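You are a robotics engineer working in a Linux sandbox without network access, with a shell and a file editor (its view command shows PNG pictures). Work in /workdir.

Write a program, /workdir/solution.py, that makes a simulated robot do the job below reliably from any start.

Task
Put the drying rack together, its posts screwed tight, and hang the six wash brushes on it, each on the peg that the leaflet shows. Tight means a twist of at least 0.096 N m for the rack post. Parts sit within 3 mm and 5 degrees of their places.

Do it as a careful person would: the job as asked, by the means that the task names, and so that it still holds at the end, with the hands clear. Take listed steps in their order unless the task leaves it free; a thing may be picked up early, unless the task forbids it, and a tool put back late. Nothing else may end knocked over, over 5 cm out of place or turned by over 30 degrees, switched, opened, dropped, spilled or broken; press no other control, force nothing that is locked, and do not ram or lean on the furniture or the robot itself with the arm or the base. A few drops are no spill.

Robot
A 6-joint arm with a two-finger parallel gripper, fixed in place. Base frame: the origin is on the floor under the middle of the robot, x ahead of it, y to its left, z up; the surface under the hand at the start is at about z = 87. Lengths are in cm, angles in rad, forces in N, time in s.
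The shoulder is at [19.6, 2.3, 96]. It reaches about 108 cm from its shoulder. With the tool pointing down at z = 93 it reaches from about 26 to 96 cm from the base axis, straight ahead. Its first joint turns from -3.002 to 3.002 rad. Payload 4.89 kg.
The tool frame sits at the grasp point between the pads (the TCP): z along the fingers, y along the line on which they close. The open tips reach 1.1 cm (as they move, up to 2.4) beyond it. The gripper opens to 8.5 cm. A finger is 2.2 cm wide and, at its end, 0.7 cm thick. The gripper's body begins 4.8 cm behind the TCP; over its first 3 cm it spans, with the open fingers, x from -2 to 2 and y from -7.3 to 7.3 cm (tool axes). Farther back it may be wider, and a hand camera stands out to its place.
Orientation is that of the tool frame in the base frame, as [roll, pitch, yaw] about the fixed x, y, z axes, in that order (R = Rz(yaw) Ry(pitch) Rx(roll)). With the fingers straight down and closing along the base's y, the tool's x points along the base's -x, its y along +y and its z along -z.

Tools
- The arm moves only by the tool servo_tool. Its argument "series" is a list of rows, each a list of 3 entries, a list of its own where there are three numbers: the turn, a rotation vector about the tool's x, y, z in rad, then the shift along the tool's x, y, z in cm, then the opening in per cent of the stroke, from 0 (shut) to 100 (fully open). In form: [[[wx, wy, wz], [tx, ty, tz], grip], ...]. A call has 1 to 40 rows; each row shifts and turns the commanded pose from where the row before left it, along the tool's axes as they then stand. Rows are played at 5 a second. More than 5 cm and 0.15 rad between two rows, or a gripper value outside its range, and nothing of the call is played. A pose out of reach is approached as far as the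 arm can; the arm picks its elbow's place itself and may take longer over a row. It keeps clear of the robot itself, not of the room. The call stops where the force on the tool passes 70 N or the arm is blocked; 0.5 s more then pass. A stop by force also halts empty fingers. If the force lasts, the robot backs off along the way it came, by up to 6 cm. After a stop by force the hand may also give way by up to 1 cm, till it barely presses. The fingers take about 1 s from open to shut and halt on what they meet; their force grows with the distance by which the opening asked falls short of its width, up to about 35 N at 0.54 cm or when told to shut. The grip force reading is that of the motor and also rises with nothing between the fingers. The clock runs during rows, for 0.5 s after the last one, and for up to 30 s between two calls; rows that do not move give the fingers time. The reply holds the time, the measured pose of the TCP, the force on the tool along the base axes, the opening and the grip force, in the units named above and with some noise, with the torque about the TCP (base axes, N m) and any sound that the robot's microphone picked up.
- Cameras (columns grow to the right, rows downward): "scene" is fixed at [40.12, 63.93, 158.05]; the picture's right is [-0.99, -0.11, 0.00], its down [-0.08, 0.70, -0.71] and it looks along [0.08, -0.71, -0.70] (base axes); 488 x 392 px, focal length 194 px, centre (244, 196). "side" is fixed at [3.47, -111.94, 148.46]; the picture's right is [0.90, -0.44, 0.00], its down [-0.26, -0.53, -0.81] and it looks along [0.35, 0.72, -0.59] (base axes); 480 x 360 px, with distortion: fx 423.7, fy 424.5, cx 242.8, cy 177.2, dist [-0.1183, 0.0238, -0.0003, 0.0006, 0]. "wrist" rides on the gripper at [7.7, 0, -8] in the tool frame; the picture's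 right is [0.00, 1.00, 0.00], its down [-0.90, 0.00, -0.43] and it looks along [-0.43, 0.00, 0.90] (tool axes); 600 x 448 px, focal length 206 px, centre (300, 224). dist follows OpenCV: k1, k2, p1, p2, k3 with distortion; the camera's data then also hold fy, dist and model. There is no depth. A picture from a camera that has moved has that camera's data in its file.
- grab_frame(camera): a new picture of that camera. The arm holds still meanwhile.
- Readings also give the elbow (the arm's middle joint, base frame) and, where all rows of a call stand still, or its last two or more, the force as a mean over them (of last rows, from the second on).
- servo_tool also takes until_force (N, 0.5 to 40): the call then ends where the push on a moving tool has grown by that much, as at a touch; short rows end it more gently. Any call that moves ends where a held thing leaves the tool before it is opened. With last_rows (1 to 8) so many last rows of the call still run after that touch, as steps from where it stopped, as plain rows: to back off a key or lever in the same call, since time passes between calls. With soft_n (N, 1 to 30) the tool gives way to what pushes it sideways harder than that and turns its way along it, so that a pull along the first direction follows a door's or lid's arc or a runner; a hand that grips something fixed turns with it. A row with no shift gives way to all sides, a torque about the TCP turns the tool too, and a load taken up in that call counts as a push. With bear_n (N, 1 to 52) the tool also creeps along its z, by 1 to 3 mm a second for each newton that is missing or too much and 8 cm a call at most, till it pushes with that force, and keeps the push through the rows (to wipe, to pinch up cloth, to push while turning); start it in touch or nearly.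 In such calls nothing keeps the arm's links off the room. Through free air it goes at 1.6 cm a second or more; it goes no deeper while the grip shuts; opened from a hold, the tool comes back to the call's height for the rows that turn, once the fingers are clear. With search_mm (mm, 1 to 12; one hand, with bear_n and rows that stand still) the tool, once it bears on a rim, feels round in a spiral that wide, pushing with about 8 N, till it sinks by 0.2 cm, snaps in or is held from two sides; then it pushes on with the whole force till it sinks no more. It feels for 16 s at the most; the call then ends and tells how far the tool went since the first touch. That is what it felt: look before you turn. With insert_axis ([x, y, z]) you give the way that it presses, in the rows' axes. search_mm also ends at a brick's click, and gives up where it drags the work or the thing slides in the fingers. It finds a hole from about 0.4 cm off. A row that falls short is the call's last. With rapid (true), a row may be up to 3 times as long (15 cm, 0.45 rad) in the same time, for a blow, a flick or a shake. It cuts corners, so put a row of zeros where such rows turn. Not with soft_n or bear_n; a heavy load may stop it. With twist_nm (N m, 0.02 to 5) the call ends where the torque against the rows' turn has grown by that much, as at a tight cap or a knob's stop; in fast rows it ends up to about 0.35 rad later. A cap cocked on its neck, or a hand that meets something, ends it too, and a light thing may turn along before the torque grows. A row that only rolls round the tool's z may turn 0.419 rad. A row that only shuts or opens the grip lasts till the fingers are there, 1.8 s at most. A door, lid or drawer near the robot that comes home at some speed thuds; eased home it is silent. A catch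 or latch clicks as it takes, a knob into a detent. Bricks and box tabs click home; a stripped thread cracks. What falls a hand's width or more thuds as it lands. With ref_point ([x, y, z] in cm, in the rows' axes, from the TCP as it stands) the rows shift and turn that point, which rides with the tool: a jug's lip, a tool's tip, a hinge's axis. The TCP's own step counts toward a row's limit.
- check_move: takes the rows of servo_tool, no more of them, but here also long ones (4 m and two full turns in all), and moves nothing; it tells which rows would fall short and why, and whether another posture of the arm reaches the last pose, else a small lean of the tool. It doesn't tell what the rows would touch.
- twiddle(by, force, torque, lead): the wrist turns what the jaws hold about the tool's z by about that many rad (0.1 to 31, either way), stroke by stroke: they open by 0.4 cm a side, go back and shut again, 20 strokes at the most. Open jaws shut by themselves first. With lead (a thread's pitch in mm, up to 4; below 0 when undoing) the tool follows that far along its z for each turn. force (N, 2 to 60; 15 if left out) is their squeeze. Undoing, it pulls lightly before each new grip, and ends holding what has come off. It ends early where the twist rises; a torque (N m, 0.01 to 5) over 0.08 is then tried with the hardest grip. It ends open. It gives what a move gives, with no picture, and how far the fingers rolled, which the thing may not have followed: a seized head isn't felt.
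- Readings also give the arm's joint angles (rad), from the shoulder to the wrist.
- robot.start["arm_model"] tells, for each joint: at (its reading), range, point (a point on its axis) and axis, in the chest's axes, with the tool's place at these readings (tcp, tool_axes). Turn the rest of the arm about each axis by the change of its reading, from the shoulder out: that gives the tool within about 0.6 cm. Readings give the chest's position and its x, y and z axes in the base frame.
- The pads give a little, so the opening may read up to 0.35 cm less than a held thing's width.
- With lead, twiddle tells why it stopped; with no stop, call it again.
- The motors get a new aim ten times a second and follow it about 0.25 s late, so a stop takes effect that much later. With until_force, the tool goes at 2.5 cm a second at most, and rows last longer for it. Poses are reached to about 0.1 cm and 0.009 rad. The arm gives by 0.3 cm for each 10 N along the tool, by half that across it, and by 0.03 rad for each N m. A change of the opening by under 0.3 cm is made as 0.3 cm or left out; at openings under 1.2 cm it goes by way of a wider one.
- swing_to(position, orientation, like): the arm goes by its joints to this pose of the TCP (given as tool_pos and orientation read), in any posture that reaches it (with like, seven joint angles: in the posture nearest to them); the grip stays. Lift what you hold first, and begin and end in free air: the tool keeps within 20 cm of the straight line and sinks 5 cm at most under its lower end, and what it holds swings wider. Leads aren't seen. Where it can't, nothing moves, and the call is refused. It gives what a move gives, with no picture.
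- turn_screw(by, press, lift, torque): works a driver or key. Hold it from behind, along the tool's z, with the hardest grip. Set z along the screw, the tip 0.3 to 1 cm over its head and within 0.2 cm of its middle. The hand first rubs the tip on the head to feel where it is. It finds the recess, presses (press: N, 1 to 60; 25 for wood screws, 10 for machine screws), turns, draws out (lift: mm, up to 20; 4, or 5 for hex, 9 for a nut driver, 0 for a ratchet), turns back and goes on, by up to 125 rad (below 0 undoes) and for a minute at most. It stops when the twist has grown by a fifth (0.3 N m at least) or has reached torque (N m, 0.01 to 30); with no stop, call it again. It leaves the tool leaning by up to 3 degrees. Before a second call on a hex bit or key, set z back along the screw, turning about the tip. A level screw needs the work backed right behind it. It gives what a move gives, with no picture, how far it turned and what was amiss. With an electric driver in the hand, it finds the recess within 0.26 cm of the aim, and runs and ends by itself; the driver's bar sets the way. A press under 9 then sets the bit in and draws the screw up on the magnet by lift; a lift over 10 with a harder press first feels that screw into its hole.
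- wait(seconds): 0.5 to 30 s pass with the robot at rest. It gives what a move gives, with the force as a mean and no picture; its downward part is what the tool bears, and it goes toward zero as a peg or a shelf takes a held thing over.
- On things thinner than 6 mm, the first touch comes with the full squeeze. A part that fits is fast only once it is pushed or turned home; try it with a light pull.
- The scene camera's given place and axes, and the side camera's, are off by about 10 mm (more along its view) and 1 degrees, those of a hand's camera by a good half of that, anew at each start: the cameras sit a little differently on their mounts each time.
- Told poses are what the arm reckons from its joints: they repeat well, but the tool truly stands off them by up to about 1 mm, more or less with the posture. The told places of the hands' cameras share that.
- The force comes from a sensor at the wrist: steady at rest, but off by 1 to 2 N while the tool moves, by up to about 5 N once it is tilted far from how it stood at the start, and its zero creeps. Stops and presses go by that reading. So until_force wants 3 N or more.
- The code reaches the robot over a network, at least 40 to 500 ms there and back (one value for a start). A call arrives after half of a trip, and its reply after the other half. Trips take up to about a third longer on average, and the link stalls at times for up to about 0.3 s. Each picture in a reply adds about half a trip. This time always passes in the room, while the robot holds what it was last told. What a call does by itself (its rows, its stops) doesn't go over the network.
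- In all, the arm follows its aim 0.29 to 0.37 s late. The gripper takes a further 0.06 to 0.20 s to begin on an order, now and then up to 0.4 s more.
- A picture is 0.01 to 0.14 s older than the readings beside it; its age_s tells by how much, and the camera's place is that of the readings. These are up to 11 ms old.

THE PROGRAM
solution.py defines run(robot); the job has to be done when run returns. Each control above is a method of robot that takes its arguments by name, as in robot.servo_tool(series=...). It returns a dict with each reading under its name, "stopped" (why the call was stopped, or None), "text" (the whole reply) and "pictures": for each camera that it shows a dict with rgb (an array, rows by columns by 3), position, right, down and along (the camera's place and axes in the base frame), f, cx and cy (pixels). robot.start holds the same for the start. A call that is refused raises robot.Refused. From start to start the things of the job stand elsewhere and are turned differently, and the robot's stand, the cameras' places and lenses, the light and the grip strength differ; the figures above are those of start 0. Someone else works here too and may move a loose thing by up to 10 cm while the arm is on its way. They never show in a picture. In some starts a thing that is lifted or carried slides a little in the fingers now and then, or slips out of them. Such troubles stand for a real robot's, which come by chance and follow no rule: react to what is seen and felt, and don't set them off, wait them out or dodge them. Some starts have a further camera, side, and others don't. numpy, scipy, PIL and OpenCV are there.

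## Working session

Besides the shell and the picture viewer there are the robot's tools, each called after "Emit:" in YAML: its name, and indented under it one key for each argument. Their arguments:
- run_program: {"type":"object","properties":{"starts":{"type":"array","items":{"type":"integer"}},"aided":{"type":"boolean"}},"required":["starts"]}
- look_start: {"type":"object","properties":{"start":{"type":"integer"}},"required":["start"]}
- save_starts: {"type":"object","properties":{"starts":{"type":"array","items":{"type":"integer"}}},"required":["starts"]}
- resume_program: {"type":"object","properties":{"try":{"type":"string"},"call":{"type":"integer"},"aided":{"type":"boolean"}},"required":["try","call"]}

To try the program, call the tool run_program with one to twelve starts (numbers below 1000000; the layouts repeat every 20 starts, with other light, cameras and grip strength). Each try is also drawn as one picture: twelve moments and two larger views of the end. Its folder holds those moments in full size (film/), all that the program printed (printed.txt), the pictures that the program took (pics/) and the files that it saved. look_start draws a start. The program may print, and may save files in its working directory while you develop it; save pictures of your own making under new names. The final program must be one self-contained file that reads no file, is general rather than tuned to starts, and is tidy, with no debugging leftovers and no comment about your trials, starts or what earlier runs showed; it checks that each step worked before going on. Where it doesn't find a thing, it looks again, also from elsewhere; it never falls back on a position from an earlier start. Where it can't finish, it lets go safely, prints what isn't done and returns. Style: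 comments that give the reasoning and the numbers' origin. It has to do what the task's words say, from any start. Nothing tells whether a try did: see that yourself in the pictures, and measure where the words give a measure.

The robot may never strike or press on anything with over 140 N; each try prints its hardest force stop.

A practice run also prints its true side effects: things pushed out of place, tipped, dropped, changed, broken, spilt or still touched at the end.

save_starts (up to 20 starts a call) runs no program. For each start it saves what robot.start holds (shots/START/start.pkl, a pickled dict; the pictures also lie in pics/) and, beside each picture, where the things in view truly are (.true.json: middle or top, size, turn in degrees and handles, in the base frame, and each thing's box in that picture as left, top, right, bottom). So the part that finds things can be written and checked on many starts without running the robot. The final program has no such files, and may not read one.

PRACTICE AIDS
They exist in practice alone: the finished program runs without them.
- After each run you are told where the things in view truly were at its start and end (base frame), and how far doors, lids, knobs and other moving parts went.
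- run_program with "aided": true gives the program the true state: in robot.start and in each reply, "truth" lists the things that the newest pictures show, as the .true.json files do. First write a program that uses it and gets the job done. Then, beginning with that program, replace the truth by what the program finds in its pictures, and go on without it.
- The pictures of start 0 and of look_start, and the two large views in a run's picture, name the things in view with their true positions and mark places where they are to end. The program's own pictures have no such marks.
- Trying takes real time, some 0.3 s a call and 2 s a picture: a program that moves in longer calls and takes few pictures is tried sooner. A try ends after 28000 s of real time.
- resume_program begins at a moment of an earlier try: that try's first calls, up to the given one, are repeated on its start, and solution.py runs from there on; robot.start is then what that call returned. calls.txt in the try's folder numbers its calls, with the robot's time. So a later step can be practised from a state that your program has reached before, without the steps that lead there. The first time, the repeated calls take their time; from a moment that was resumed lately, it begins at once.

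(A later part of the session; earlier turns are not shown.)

View /workdir/my/o.png

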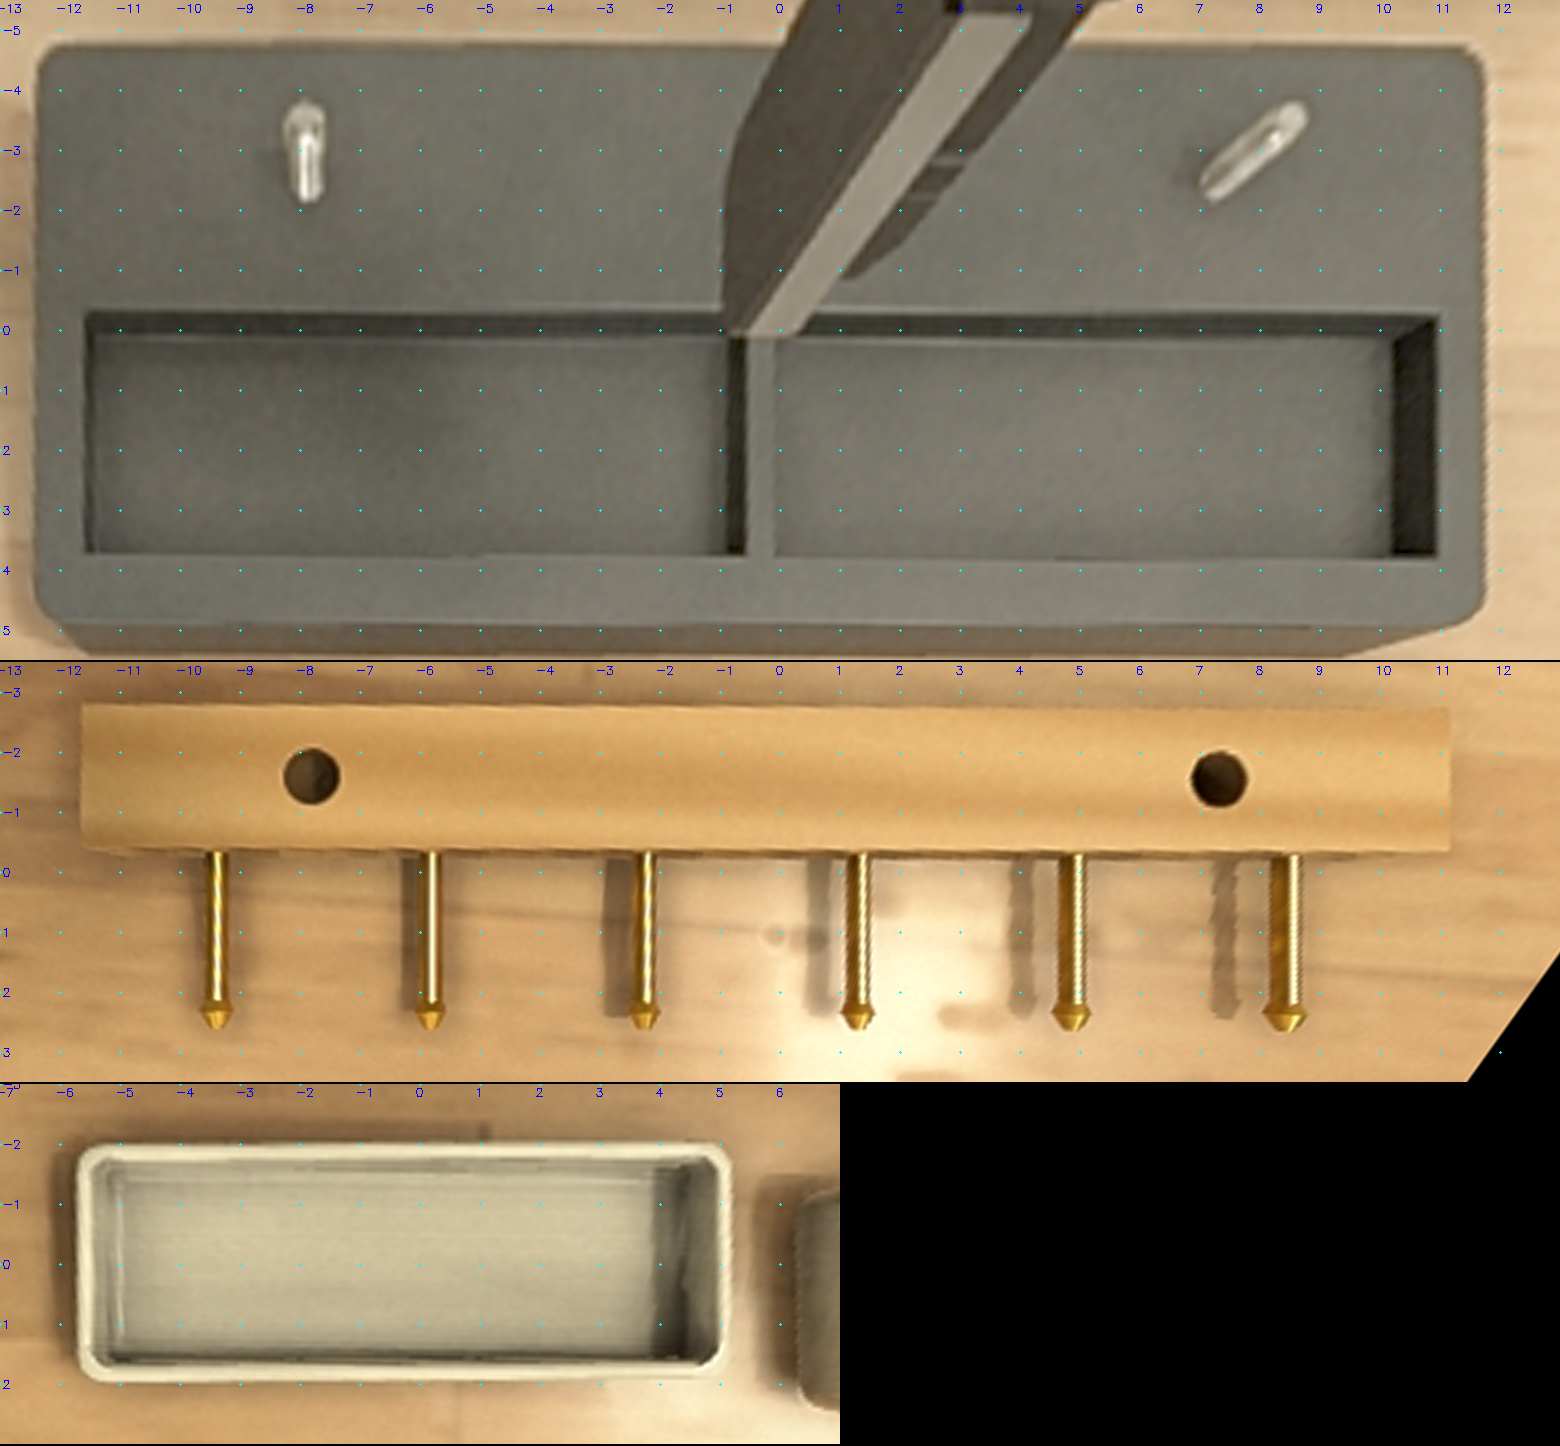

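View /workdir/my/o2.png

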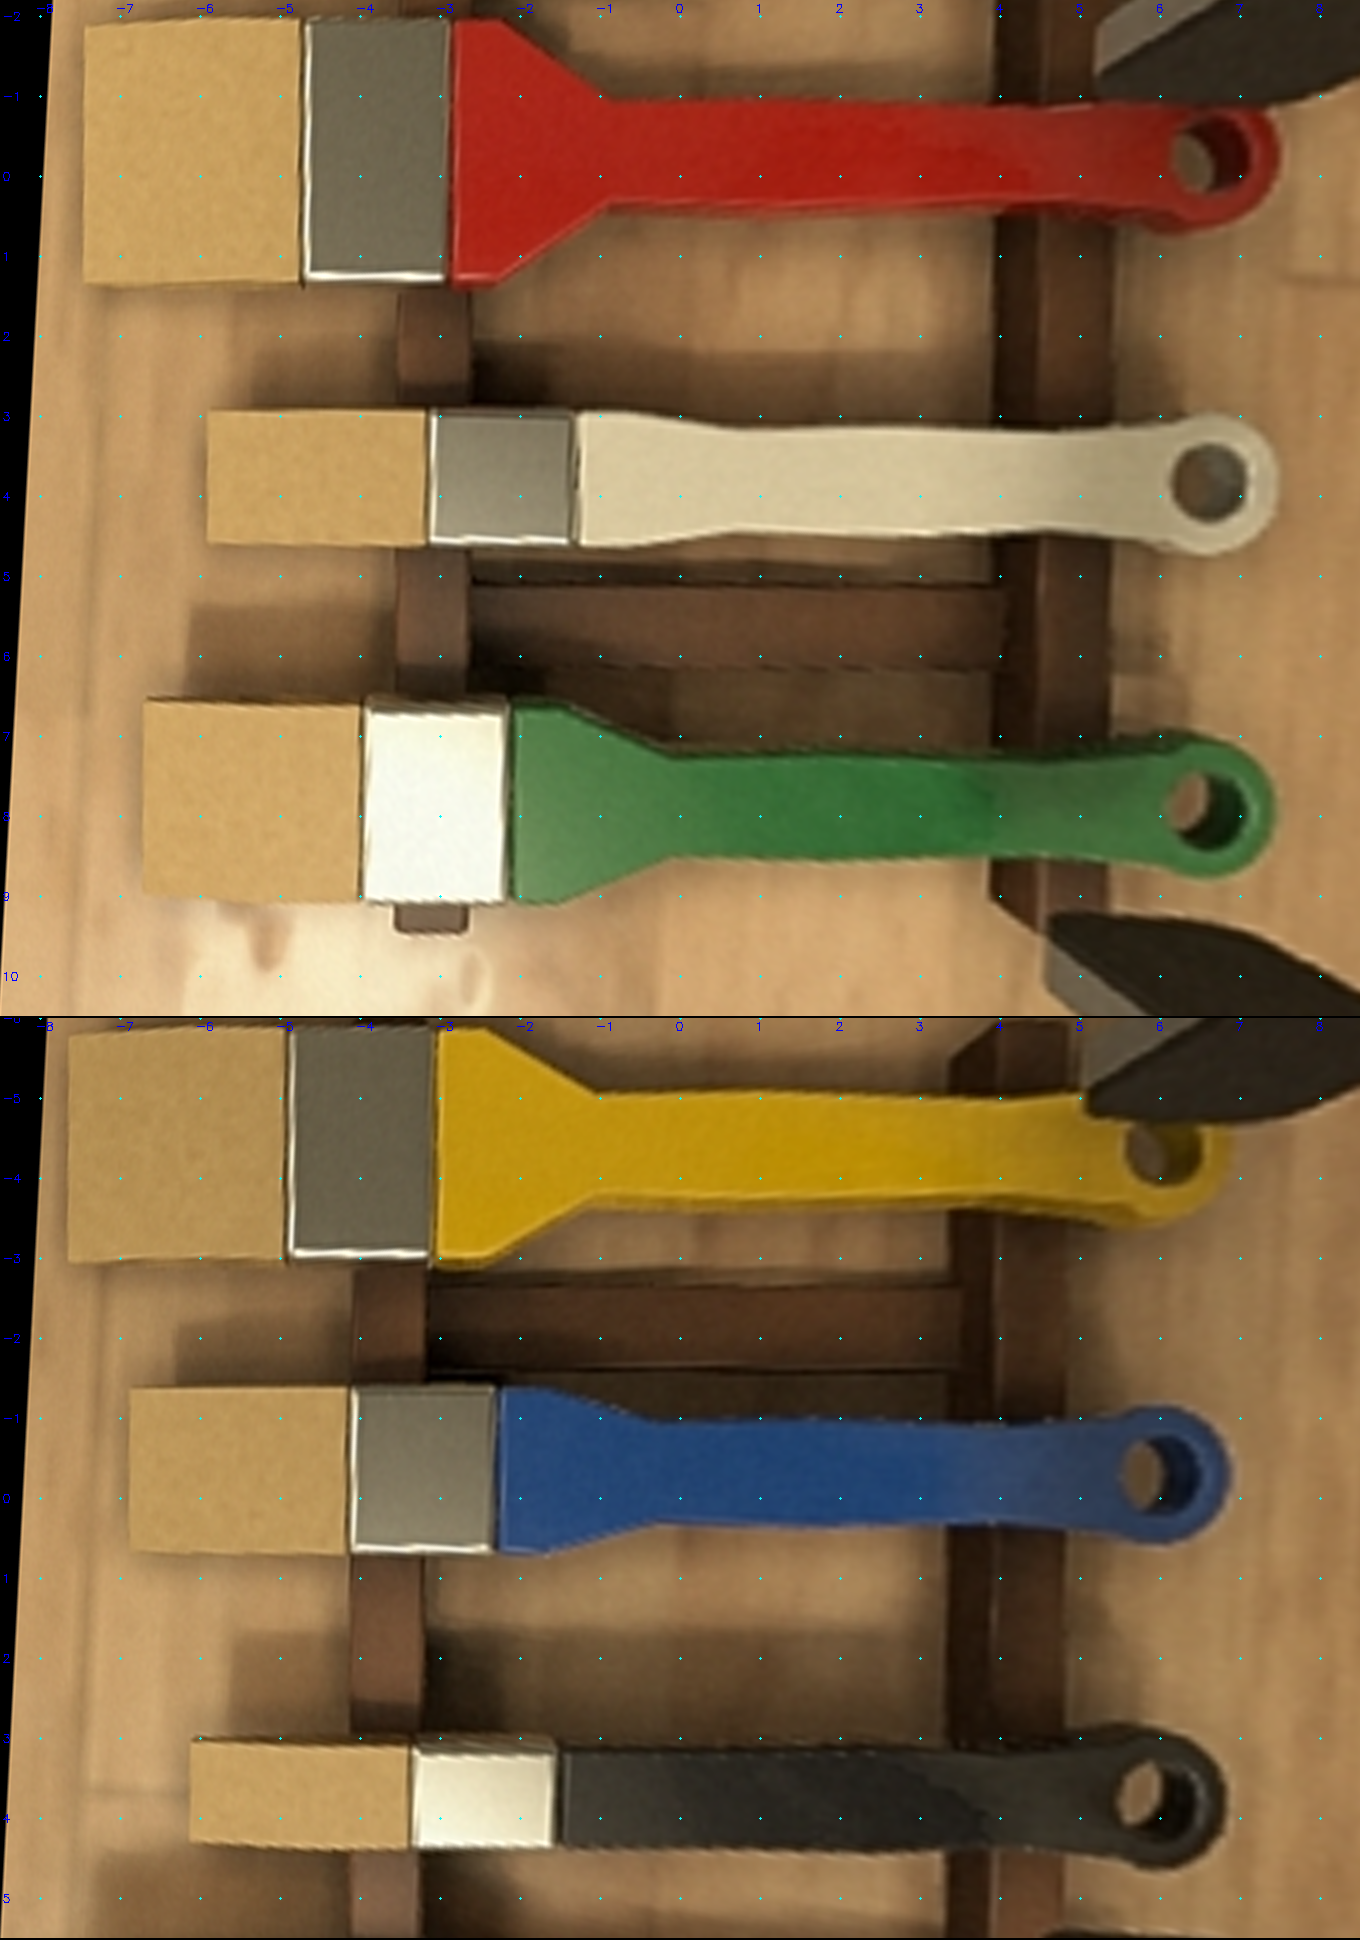

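```bash
cd /workdir; mkdir -p src; cat > src/exp_head.py <<'E'
import numpy as np, pickle, time
from scipy.spatial.transform import Rotation as Ro
np.set_printoptions(precision=3,suppress=True,linewidth=200)
def rv(v): return Ro.from_rotvec(v).as_matrix()
def down(yaw,tilt=0.0,roll=0.0):
    return rv([0,0,yaw])@rv([0,-tilt,0])@rv([roll,0,0])@np.diag([-1.,1,-1])
class A:
    def __init__(s,robot):
        s.r=robot; s.take(robot.start); s.g=100; s.shots=[]
    def take(s,d):
        s.d=d
        if 'tool_pos' in d:
            s.p=np.array(d['tool_pos'],float); s.R=Ro.from_euler('xyz',d['orientation']).as_matrix(); s.q=d['joint angles']; s.gw=d['grip_width']
        return d
    def move(s,p,R=None,g=None,v=3.0,w=0.13,say=False,hold=1,**kw):
        if g is not None: s.g=g
        if R is None: R=s.R
        p=np.array(p,float)
        W=Ro.from_matrix(s.R.T@R).as_rotvec()
        n=int(max(1,np.ceil(np.linalg.norm(p-s.p)/v),np.ceil(np.linalg.norm(W)/w)))
        rows=[];Rc=s.R
        for i in range(n):
            rows.append([list(W/n),list(Rc.T@(p-s.p)/n),s.g]); Rc=Rc@rv(W/n)
        rows+=[[[0,0,0],[0,0,0],s.g]]*hold
        for k in range(0,len(rows),40):
            d=s.take(s.r.servo_tool(series=rows[k:k+40],**kw))
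        if say or d['stopped']: print('move',n,'at',s.p,'err',s.p-p,Ro.from_matrix(R.T@s.R).as_rotvec(),d['stopped'],'F',d['contact_force'],d['ft_torque'],d['grip_width'],d['finger_force'],d['time'])
        return d
    def grip(s,g):
        s.g=g; d=s.take(s.r.servo_tool(series=[[[0,0,0],[0,0,0],g]]*3)); print('grip',g,d['grip_width'],d['finger_force'],s.p,d['contact_force']); return d
    def shot(s,tag,cam='wrist'):
        d=s.r.grab_frame(camera=cam)
        s.shots.append(dict(tag=tag,p=s.p,R=s.R,pic=d['pictures'][cam],truth=d.get('truth'),q=s.q,gw=s.gw))
        pickle.dump(s.shots,open('shots.pkl','wb'))
        return d
E
cat src/exp_head.py - > solution.py <<'E'
def run(robot):
    a=A(robot)
    a.move([38,-50,118],down(0),say=True)
    for i in range(4): a.move([38,-50,118],down(0),say=True)
    print('zero rows')
    for i in range(4):
        d=a.take(robot.servo_tool(series=[[[0,0,0],[0,0,0],100]])); print(a.p,d['orientation'])
    print('small x steps')
    for i in range(6):
        d=a.take(robot.servo_tool(series=[[[0,0,0],[0.03,0,0],100]])); print(a.p,d['orientation'])
    print('small rot steps')
    for i in range(6):
        d=a.take(robot.servo_tool(series=[[[0,0.003,0],[0,0,0],100]])); print(a.p,d['orientation'])
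    print('1cm steps')
    for i in range(8):
        d=a.take(robot.servo_tool(series=[[[0,0,0],[0,0,1.0*(-1)**i],100]])); print(a.p,d['orientation'])
    for p,yaw,t,r in [([40,-55,116],0,0,0),([40,-55,114],-1.2,0,0),([36,-55,114],-2.2,0,0),([36,-55,112],-3.14,0,0),([36,-55,112],-3.14,0.4,0),([40,-55,112],-2.0,0,0.4),([40,-55,112],-1.2,0,-0.4),([40,-55,112],0,0.4,0),([36,-55,112],0,-0.4,0)]:
        a.move(p,down(yaw,t,r),say=True); a.shot('cal')
    # base from several sides
    for p,yaw,t in [([48,-62,100],0,-0.3),([47,-55,94],0,0),([47,-69,94],0,0),([46,-64,96],-1.55,0),([46,-72,96],-1.55,0),([42,-62,96],-3.1,0),([36,-62,94],-3.1,0),([33,-57,92],-3.1,0),([30,-57,92],-3.1,0.4),([24,-60,93],-3.1,0),([27,-66,93],-1.55,0),([36,-60,93],-1.55,0)]:
        a.move(p,down(yaw,t)); a.shot('base')
    a.shot('side','side')
    for p,yaw,t in [([32,-44,95],-1.55,0),([30,-40,94],-3.1,0),([27,-28,94],-3.1,0),([33,-35,94],-1.55,0),([33,-38,94],0,0),([33,-28,94],0,0)]:
        a.move(p,down(yaw,t)); a.shot('brush')
    a.move([36,-33,112],down(0))
    for p,yaw,t in [([48,-33,111],0,0),([48,-33,111],-1.55,0),([48,-33,111],-3.1,0),([45,-33,112],-1.55,0.4),([44,-33,112],0,0.6)]:
        a.move(p,down(yaw,t)); a.shot('post')
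    a.move([45,-55,115],down(0))
    a.move([61,-75,101],down(0,0.55)); a.shot('leaf')
    a.move([50,-70,110],down(0))
    a.move([34,-82,94],down(0))
    for g in (100,75,50,25,12,0):
        a.grip(g); a.shot(f'g{g}')
    a.shot('side','side')
    a.move([34,-82,88.2],down(0),v=0.3,until_force=4,say=True)
    a.move([34,-82,94],down(0))
    a.grip(25)
    a.move([34,-82,88.2],down(0),v=0.3,until_force=4,say=True)
    a.move([34,-82,94],down(0))
    a.grip(60)
    a.move([34,-82,88.2],down(0),v=0.3,until_force=4,say=True)
    a.move([34,-82,94],down(0))
    a.move([30,-82,100],down(-1.2)); a.shot('side','side')
    a.move([30,-82,100],down(-2.8)); a.shot('side','side')
E
```

```text
(no output)
```

Emit:
run_program:
  starts: [0]
  aided: true

```text
start 0: the program ran to its end; ended at 160 s after 125 calls; force stops 0; side effects: none; picture: runs/004_start0/film.png
truly, at the start (base frame, cm): drying rack base middle [46.4, -61.9, 88.6], turned -89.0 degrees; drip dish middle [36.7, -56.6, 87.8], turned -89.0 degrees; drip dish middle [36.4, -69.5, 87.8], turned -88.0 degrees; peg rail middle [27.7, -60.9, 87.8], turned -86.0 degrees; red wash brush middle [30.3, -35.8, 88.5], turned -87.0 degrees; yellow wash brush middle [29.9, -23.5, 88.5], turned -87.0 degrees; green wash brush middle [31.1, -44.0, 88.5], turned -87.0 degrees; blue wash brush middle [30.5, -27.6, 88.5], turned -87.0 degrees; white wash brush middle [31.3, -39.8, 88.5], turned -87.0 degrees; black wash brush middle [31.1, -31.6, 88.5], turned -87.0 degrees; rack post middle [47.8, -29.8, 97.6], turned -86.0 degrees; rack post middle [48.2, -36.2, 97.6], turned -86.0 degrees; brush rest middle [31.4, -33.7, 87.6], turned -87.0 degrees; post holder middle [48.0, -33.0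, 88.1], turned -86.0 degrees; lid middle [62.0, -29.0, 103.7], turned -180.0 degrees
truly, at the end (base frame, cm): drying rack base middle [46.4, -61.9, 88.6], turned -89.0 degrees; drip dish middle [36.7, -56.6, 87.8], turned -89.0 degrees; drip dish middle [36.4, -69.5, 87.8], turned -88.0 degrees; peg rail middle [27.7, -60.9, 87.8], turned -86.0 degrees; red wash brush middle [30.3, -35.8, 88.5], turned -87.0 degrees; yellow wash brush middle [29.9, -23.5, 88.5], turned -87.0 degrees; green wash brush middle [31.1, -44.0, 88.5], turned -87.0 degrees; blue wash brush middle [30.5, -27.6, 88.5], turned -87.0 degrees; white wash brush middle [31.3, -39.8, 88.5], turned -87.0 degrees; black wash brush middle [31.1, -31.6, 88.5], turned -87.0 degrees; rack post middle [47.8, -29.8, 97.6], turned -86.0 degrees; rack post middle [48.2, -36.2, 97.6], turned -86.0 degrees; dropper middle [40.0, -83.0, 87.7], turned -160.0 degrees; saucer middle [38.0, -107.0, 88.0], turned -180.0 degrees; art cupboard drawer middle [42.7, -55.0, 73.9], slid to 0.0 (shut 0.0, open 44.5); drying rack leaflet middle [64.3, -57.7, 100.3], turned -89.0 degrees
truly, parts that move: art cupboard drawer slides from 0 (shut) to 445 (open) mm: 0 at the start, 0 to 0 on the way, 0 at the end
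04  0.03] [ 0.002 -0.001  0.   ] None F [0.3, 0.3, 0.3] [-0.06, 0.05, 0.0] 8.53 0.1 29.9
move 10 at [ 40.03 -55.01 114.01] err [ 0.03 -0.01  0.01] [ 0.002 -0.    -0.001] None F [0.7, -0.1, 0.6] [0.02, 0.11, 0.01] 8.53 0.0 32.9
move 8 at [ 35.97 -55.06 114.  ] err [-0.03 -0.06  0.  ] [-0.002 -0.     0.001] None F [0.5, -0.3, 0.0] [0.07, 0.07, 0.01] 8.53 0.1 35.4
move 8 at [ 35.97 -54.98 112.04] err [-0.03  0.02  0.04] [ 0.002 -0.    -0.   ] None F [0.1, 0.6, 0.4] [-0.09, 0.01, 0.01] 8.53 0.1 38.0
move 4 at [ 36.   -54.97 111.99] err [ 0.    0.03 -0.01] [-0.001  0.001 -0.   ] None F [0.1, 2.2, 0.5] [-0.29, 0.0, 0.14] 8.53 0.1 39.8
move 11 at [ 40.03 -54.99 111.99] err [ 0.03  0.01 -0.01] [ 0.003 -0.     0.006] None F [-0.1, -1.8, -0.2] [0.22, -0.02, 0.08] 8.53 0.1 43.0
move 9 at [ 40.03 -55.03 112.04] err [ 0.03 -0.03  0.04] [-0.004 -0.002 -0.004] None F [-0.6, 1.6, -0.7] [-0.22, -0.02, 0.09] 8.53 0.1 45.8
move 11 at [ 40.03 -55.03 112.03] err [ 0.03 -0.03  0.03] [ 0.008  0.001 -0.001] None F [1.0, -1.2, -0.5] [0.15, 0.11, 0.06] 8.53 0.1 49.0
move 7 at [ 35.97 -55.05 111.97] err [-0.03 -0.05 -0.03] [-0.004  0.001  0.   ] None F [0.5, 2.4, 0.1] [-0.31, 0.07, 0.13] 8.53 0.1 51.4
grip 100 8.53 0.1 [ 33.97 -81.94  94.  ] [0.0, -0.3, 0.3]
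grip 75 6.44 0.2 [ 33.97 -81.94  94.  ] [0.1, -0.2, 0.5]
grip 50 4.23 0.0 [ 33.97 -81.94  94.  ] [0.1, -0.1, 0.6]
grip 25 2.12 0.1 [ 33.97 -81.94  94.  ] [0.3, -0.1, 0.5]
grip 12 1.04 0.0 [ 33.97 -81.94  94.  ] [-0.2, 0.0, 0.4]
grip 0 0.0 25.2 [ 33.97 -81.94  94.  ] [0.1, -0.1, 0.3]
move 20 at [ 33.95 -81.97  89.39] err [-0.05  0.03  1.19] [ 0.001 -0.002 -0.002] stopped in row 18: the force on the tool changed by as much as was asked; the commanded pose now lies on the row's line, as far along as the tool got F [0.4, -0.2, 1.2] [-0.04, 0.04, 0.02] 0.0 25.4 137.3
grip 25 2.09 0.1 [ 34.05 -81.94  94.01] [0.0, -0.1, -0.2]
move 20 at [ 34.04 -81.94  89.4 ] err [0.04 0.06 1.2 ] [-0.001 -0.002 -0.002] stopped in row 18: the force on the tool changed by as much as was asked; the commanded pose now lies on the row's line, as far along as the tool got F [0.2, 0.0, 0.9] [-0.01, 0.03, 0.02] 2.09 0.0 144.5
grip 60 5.08 0.1 [ 33.99 -82.02  93.99] [0.1, 0.1, -0.6]
move 20 at [ 33.95 -82.06  89.6 ] err [-0.05 -0.06  1.4 ] [ 0.002  0.007 -0.002] stopped in row 18: the force on the tool changed by as much as was asked; the commanded pose now lies on the row's line, as far along as the tool got F [0.2, 0.0, 1.1] [-0.01, 0.05, 0.0] 5.08 0.1 151.8
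```

```bash
cd /workdir; cat runs/004*/printed.txt; python3 tools/ba0.py runs/004_start0 2>&1 | tail -5 | cut -c1-600
```

```text
move 7 at [ 38.05 -50.02 118.06] err [ 0.05 -0.02  0.06] [-0.  0. -0.] None F [-0.4, 0.4, 0.0] [-0.06, -0.03, 0.0] 8.53 0.0 2.3
move 1 at [ 37.98 -50.01 117.96] err [-0.02 -0.01 -0.04] [-0.  0. -0.] None F [0.0, 0.1, 0.2] [-0.01, 0.01, -0.02] 8.53 0.1 3.4
move 1 at [ 37.98 -50.01 117.96] err [-0.02 -0.01 -0.04] [-0.  0. -0.] None F [-0.1, 0.1, 0.3] [-0.01, 0.01, -0.01] 8.53 0.1 4.5
move 1 at [ 37.99 -50.01 118.05] err [-0.01 -0.01  0.05] [-0.  0. -0.] None F [0.1, -0.2, 0.0] [0.03, 0.03, -0.01] 8.53 0.0 5.6
move 1 at [ 38.05 -50.   117.99] err [ 0.05  0.   -0.01] [-0.  0. -0.] None F [-0.4, 0.0, 0.3] [0.0, -0.04, 0.01] 8.53 0.1 6.8
zero rows
[ 38.04 -50.   118.  ] [-3.142, 0.0, 3.142]
[ 38.05 -50.   118.  ] [-3.142, 0.0, 3.142]
[ 38.04 -50.   118.  ] [-3.142, 0.0, 3.142]
[ 38.05 -50.   118.  ] [-3.142, 0.0, 3.142]
small x steps
[ 38.04 -50.   118.  ] [-3.142, 0.0, 3.142]
[ 37.95 -50.01 118.  ] [-3.142, 0.0, 3.142]
[ 37.96 -50.01 118.  ] [-3.142, 0.0, 3.142]
[ 37.96 -50.01 118.  ] [-3.142, 0.0, 3.142]
[ 37.85 -50.03 117.99] [-3.142, 0.0, 3.142]
[ 37.85 -50.02 117.99] [-3.142, 0.0, 3.142]
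small rot steps
[ 37.85 -50.02 117.99] [-3.142, 0.0, 3.142]
[ 37.86 -49.92 117.99] [-3.14, -0.009, -3.141]
[ 37.86 -49.92 117.99] [-3.14, -0.009, -3.141]
[ 37.86 -49.92 117.99] [-3.14, -0.009, -3.141]
[ 37.88 -49.92 117.99] [-3.14, -0.018, 3.141]
[ 37.87 -49.92 117.99] [-3.14, -0.018, 3.141]
1cm steps
[ 37.86 -49.91 116.97] [-3.14, -0.018, 3.141]
[ 37.85 -49.94 117.99] [-3.14, -0.018, 3.141]
[ 37.86 -49.93 117.03] [-3.14, -0.018, 3.141]
[ 37.87 -49.93 118.  ] [-3.14, -0.018, 3.141]
[ 37.86 -49.96 117.01] [-3.14, -0.018, 3.141]
[ 37.88 -49.94 117.99] [-3.14, -0.018, 3.141]
[ 37.87 -49.93 117.03] [-3.14, -0.018, 3.141]
[ 37.88 -49.93 117.98] [-3.14, -0.018, 3.141]
move 2 at [ 40.01 -55.04 116.03] err [ 0.01 -0.04  0.03] [ 0.002 -0.001  0.   ] None F [0.3, 0.3, 0.3] [-0.06, 0.05, 0.0] 8.53 0.1 29.9
move 10 at [ 40.03 -55.01 114.01] err [ 0.03 -0.01  0.01] [ 0.002 -0.    -0.001] None F [0.7, -0.1, 0.6] [0.02, 0.11, 0.01] 8.53 0.0 32.9
move 8 at [ 35.97 -55.06 114.  ] err [-0.03 -0.06  0.  ] [-0.002 -0.     0.001] None F [0.5, -0.3, 0.0] [0.07, 0.07, 0.01] 8.53 0.1 35.4
move 8 at [ 35.97 -54.98 112.04] err [-0.03  0.02  0.04] [ 0.002 -0.    -0.   ] None F [0.1, 0.6, 0.4] [-0.09, 0.01, 0.01] 8.53 0.1 38.0
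move 4 at [ 36.   -54.97 111.99] err [ 0.    0.03 -0.01] [-0.001  0.001 -0.   ] None F [0.1, 2.2, 0.5] [-0.29, 0.0, 0.14] 8.53 0.1 39.8
move 11 at [ 40.03 -54.99 111.99] err [ 0.03  0.01 -0.01] [ 0.003 -0.     0.006] None F [-0.1, -1.8, -0.2] [0.22, -0.02, 0.08] 8.53 0.1 43.0
move 9 at [ 40.03 -55.03 112.04] err [ 0.03 -0.03  0.04] [-0.004 -0.002 -0.004] None F [-0.6, 1.6, -0.7] [-0.22, -0.02, 0.09] 8.53 0.1 45.8
move 11 at [ 40.03 -55.03 112.03] err [ 0.03 -0.03  0.03] [ 0.008  0.001 -0.001] None F [1.0, -1.2, -0.5] [0.15, 0.11, 0.06] 8.53 0.1 49.0
move 7 at [ 35.97 -55.05 111.97] err [-0.03 -0.05 -0.03] [-0.004  0.001  0.   ] None F [0.5, 2.4, 0.1] [-0.31, 0.07, 0.13] 8.53 0.1 51.4
grip 100 8.53 0.1 [ 33.97 -81.94  94.  ] [0.0, -0.3, 0.3]
grip 75 6.44 0.2 [ 33.97 -81.94  94.  ] [0.1, -0.2, 0.5]
grip 50 4.23 0.0 [ 33.97 -81.94  94.  ] [0.1, -0.1, 0.6]
grip 25 2.12 0.1 [ 33.97 -81.94  94.  ] [0.3, -0.1, 0.5]
grip 12 1.04 0.0 [ 33.97 -81.94  94.  ] [-0.2, 0.0, 0.4]
grip 0 0.0 25.2 [ 33.97 -81.94  94.  ] [0.1, -0.1, 0.3]
move 20 at [ 33.95 -81.97  89.39] err [-0.05  0.03  1.19] [ 0.001 -0.002 -0.002] stopped in row 18: the force on the tool changed by as much as was asked; the commanded pose now lies on the row's line, as far along as the tool got F [0.4, -0.2, 1.2] [-0.04, 0.04, 0.02] 0.0 25.4 137.3
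grip 25 2.09 0.1 [ 34.05 -81.94  94.01] [0.0, -0.1, -0.2]
move 20 at [ 34.04 -81.94  89.4 ] err [0.04 0.06 1.2 ] [-0.001 -0.002 -0.002] stopped in row 18: the force on the tool changed by as much as was asked; the commanded pose now lies on the row's line, as far along as the tool got F [0.2, 0.0, 0.9] [-0.01, 0.03, 0.02] 2.09 0.0 144.5
grip 60 5.08 0.1 [ 33.99 -82.02  93.99] [0.1, 0.1, -0.6]
move 20 at [ 33.95 -82.06  89.6 ] err [-0.05 -0.06  1.4 ] [ 0.002  0.007 -0.002] stopped in row 18: the force on the tool changed by as much as was asked; the commanded pose now lies on the row's line, as far along as the tool got F [0.2, 0.0, 1.1] [-0.01, 0.05, 0.0] 5.08 0.1 151.8
    return func(*args, **kwargs)
    raise ValueError("Residuals are not finite in the initial point.")
ValueError: Residuals are not finite in the initial point.
```

```bash
cd /workdir; cat > tools/ba1.py <<'E'
import pickle,cv2,numpy as np,sys,time
from scipy.spatial.transform import Rotation as Ro
from scipy.optimize import least_squares
np.set_printoptions(precision=4,suppress=True,linewidth=200)
def pose(s):
    c=s['pic']; M=np.array([c['right'],c['down'],c['along']]).T
    u,_,v=np.linalg.svd(M); return u@v,np.array(c['position'])
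sift=cv2.SIFT_create(1500,contrastThreshold=0.015,enable_precise_upscale=True)
def feats(s):
    if 'F' not in s:
        g=cv2.cvtColor(s['pic']['rgb'],cv2.COLOR_RGB2GRAY)
        m=np.full(g.shape,255,np.uint8); m[250:]=0
        k,d=sift.detectAndCompute(g,m); s['F']=(np.array([a.pt for a in k]),d)
    return s['F']
def calib(S,perview=False):
    F=[feats(s) for s in S]; P=[pose(s) for s in S]
    bf=cv2.BFMatcher(); I=[];J=[];A=[];B=[]
    for i in range(len(S)):
        for j in range(i):
            if np.linalg.norm(P[i][1]-P[j][1])<3: continue
            mm=[a for a,b in bf.knnMatch(F[i][1],F[j][1],k=2) if a.distance<0.75*b.distance]
            if len(mm)>10:
                I+=[i]*len(mm);J+=[j]*len(mm);A+=list(F[i][0][[a.queryIdx for a in mm]]);B+=list(F[j][0][[a.trainIdx for a in mm]])
    I,J,A,B=map(np.array,(I,J,A,B))
    A=np.c_[(A-[299.5,223.5])/206.4,np.ones(len(A))];B=np.c_[(B-[299.5,223.5])/206.4,np.ones(len(A))]
    A/=np.linalg.norm(A,axis=1)[:,None];B/=np.linalg.norm(B,axis=1)[:,None]
    Rs=np.array([p[0] for p in P]);ps=np.array([p[1] for p in P]);n=len(S)
    def res(x,ret=False):
        R=Rs@Ro.from_rotvec(x[3:6]).as_matrix(); p=ps+Rs@x[:3]
        if len(x)>6:
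            e=x[6:].reshape(n,6); R=Ro.from_rotvec(e[:,3:]*0.0007).as_matrix()@R; p=p+e[:,:3]*0.02
        d1=np.einsum('nij,nj->ni',R[I],A);d2=np.einsum('nij,nj->ni',R[J],B)
        t=p[J]-p[I]; b=t.copy(); t/=np.linalg.norm(t,axis=1)[:,None]
        n1=np.cross(t,d1);n2=np.cross(t,d2)
        e=206.4*(n1*d2).sum(1)/np.sqrt((n1**2).sum(1)+(n2**2).sum(1))
        if ret:
            m=np.cross(d1,d2); s_=(np.cross(b,d2)*m).sum(1)/(m*m).sum(1); return e,np.c_[p[I]+d1*s_[:,None],np.linalg.norm(m,axis=1)]
        return e
    x=np.zeros(6)
    for sc in (4,1,0.3):
        x=least_squares(res,x,loss='cauchy',f_scale=sc,x_scale=[1,1,1,.02,.02,.02]).x
    if perview:
        def r2(y):
            e=res(y)/0.2; return np.r_[np.sign(e)*np.sqrt(np.log1p(e*e)),y[6:]]
        x=least_squares(r2,np.r_[x,np.zeros(6*n)],x_scale=np.r_[1,1,1,.02,.02,.02,np.ones(6*n)*10],max_nfev=15).x
    e,pts=res(x,True)
    z=pts[(abs(e)<.3)&(pts[:,3]>.25),2]; z=z[abs(z-87)<.5]
    print(len(S),len(e),x[:6],'med',np.median(abs(e)).round(3),(abs(e)<.5).sum(),'table',np.median(z).round(3),len(z))
    if perview: print('   per view rms',x[6:].reshape(n,6).std(0))
    return x
if __name__=='__main__':
    S=[s for s in pickle.load(open('runs/004_start0/shots.pkl','rb')) if s['pic']['rgb'].shape[1]==600 and s['tag'][0]!='g']
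    for sub in (S,S[:9],S[:5],S[4:9],S[9:21],S[21:27],S[27:32]):
        calib(sub); 
        if len(sub)<20: calib(sub,True)
E
time python3 tools/ba1.py
```

```text
33 11509 [-0.0463  0.4548 -1.0474 -0.0001 -0.0011 -0.0017] med 16.78 2866 table 87.01 470
9 2314 [-0.0486  0.4693 -0.9921  0.0006 -0.0016 -0.0004] med 0.405 1242 table 87.07 111
9 2314 [-0.0241  0.5303 -0.9597  0.002  -0.0021 -0.0008] med 0.398 1254 table 87.135 105
   per view rms [0.3627 0.3559 0.5352 0.3438 0.5757 0.6991]
5 690 [ 0.0415  0.4311 -0.8606  0.0011 -0.0047  0.0016] med 0.448 362 table 87.049 22
5 690 [ 0.0484  0.4265 -0.8332  0.0001 -0.0048  0.0015] med 0.449 362 table 87.148 24
   per view rms [0.1786 0.2429 0.3189 0.3653 0.3137 0.3935]
5 382 [-0.0513  0.4799 -0.9919 -0.0003 -0.0015 -0.0006] med 1.324 140 table 87.192 37
5 382 [-0.0599  0.5619 -0.9659  0.0033 -0.0012 -0.0003] med 1.172 145 table 87.124 44
   per view rms [0.1752 0.259  0.3499 0.2601 0.2492 0.313 ]
12 1153 [-0.0558  0.3752 -0.9583 -0.0032 -0.0009 -0.0012] med 31.631 142 table 86.941 13
12 1153 [-0.0463  0.4074 -0.9668 -0.0015 -0.0018 -0.001 ] med 31.671 152 table 86.905 14
   per view rms [0.1798 0.6136 0.4345 0.4544 0.415  0.4989]
6 273 [  0.0398   7.2325 -10.6333   0.1069  -0.0103   0.0022] med 24.985 31 table nan 0
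6 273 [ 0.0347  5.0039 -6.0303  0.107  -0.0092 -0.0004] med 25.043 34 table nan 0
   per view rms [0.2764 0.5332 0.4078 0.3092 0.3794 0.2068]
5 367 [-0.0866  0.3154 -1.1718 -0.0025 -0.0002 -0.0024] med 0.732 164 table 86.738 28
5 367 [-0.1087  0.3158 -1.2902 -0.0021  0.0006 -0.0037] med 0.764 165 table 86.68 21
   per view rms [0.1622 0.2425 0.2502 0.1361 0.1943 0.4309]
numpy/_core/fromnumeric.py:3860: RuntimeWarning: Mean of empty slice.
  return _methods._mean(a, axis=axis, dtype=dtype,
numpy/_core/_methods.py:144: RuntimeWarning: invalid value encountered in scalar divide
  ret = ret.dtype.type(ret / rcount)

real	0m7.288s
user	0m11.938s
sys	0m0.400s
```

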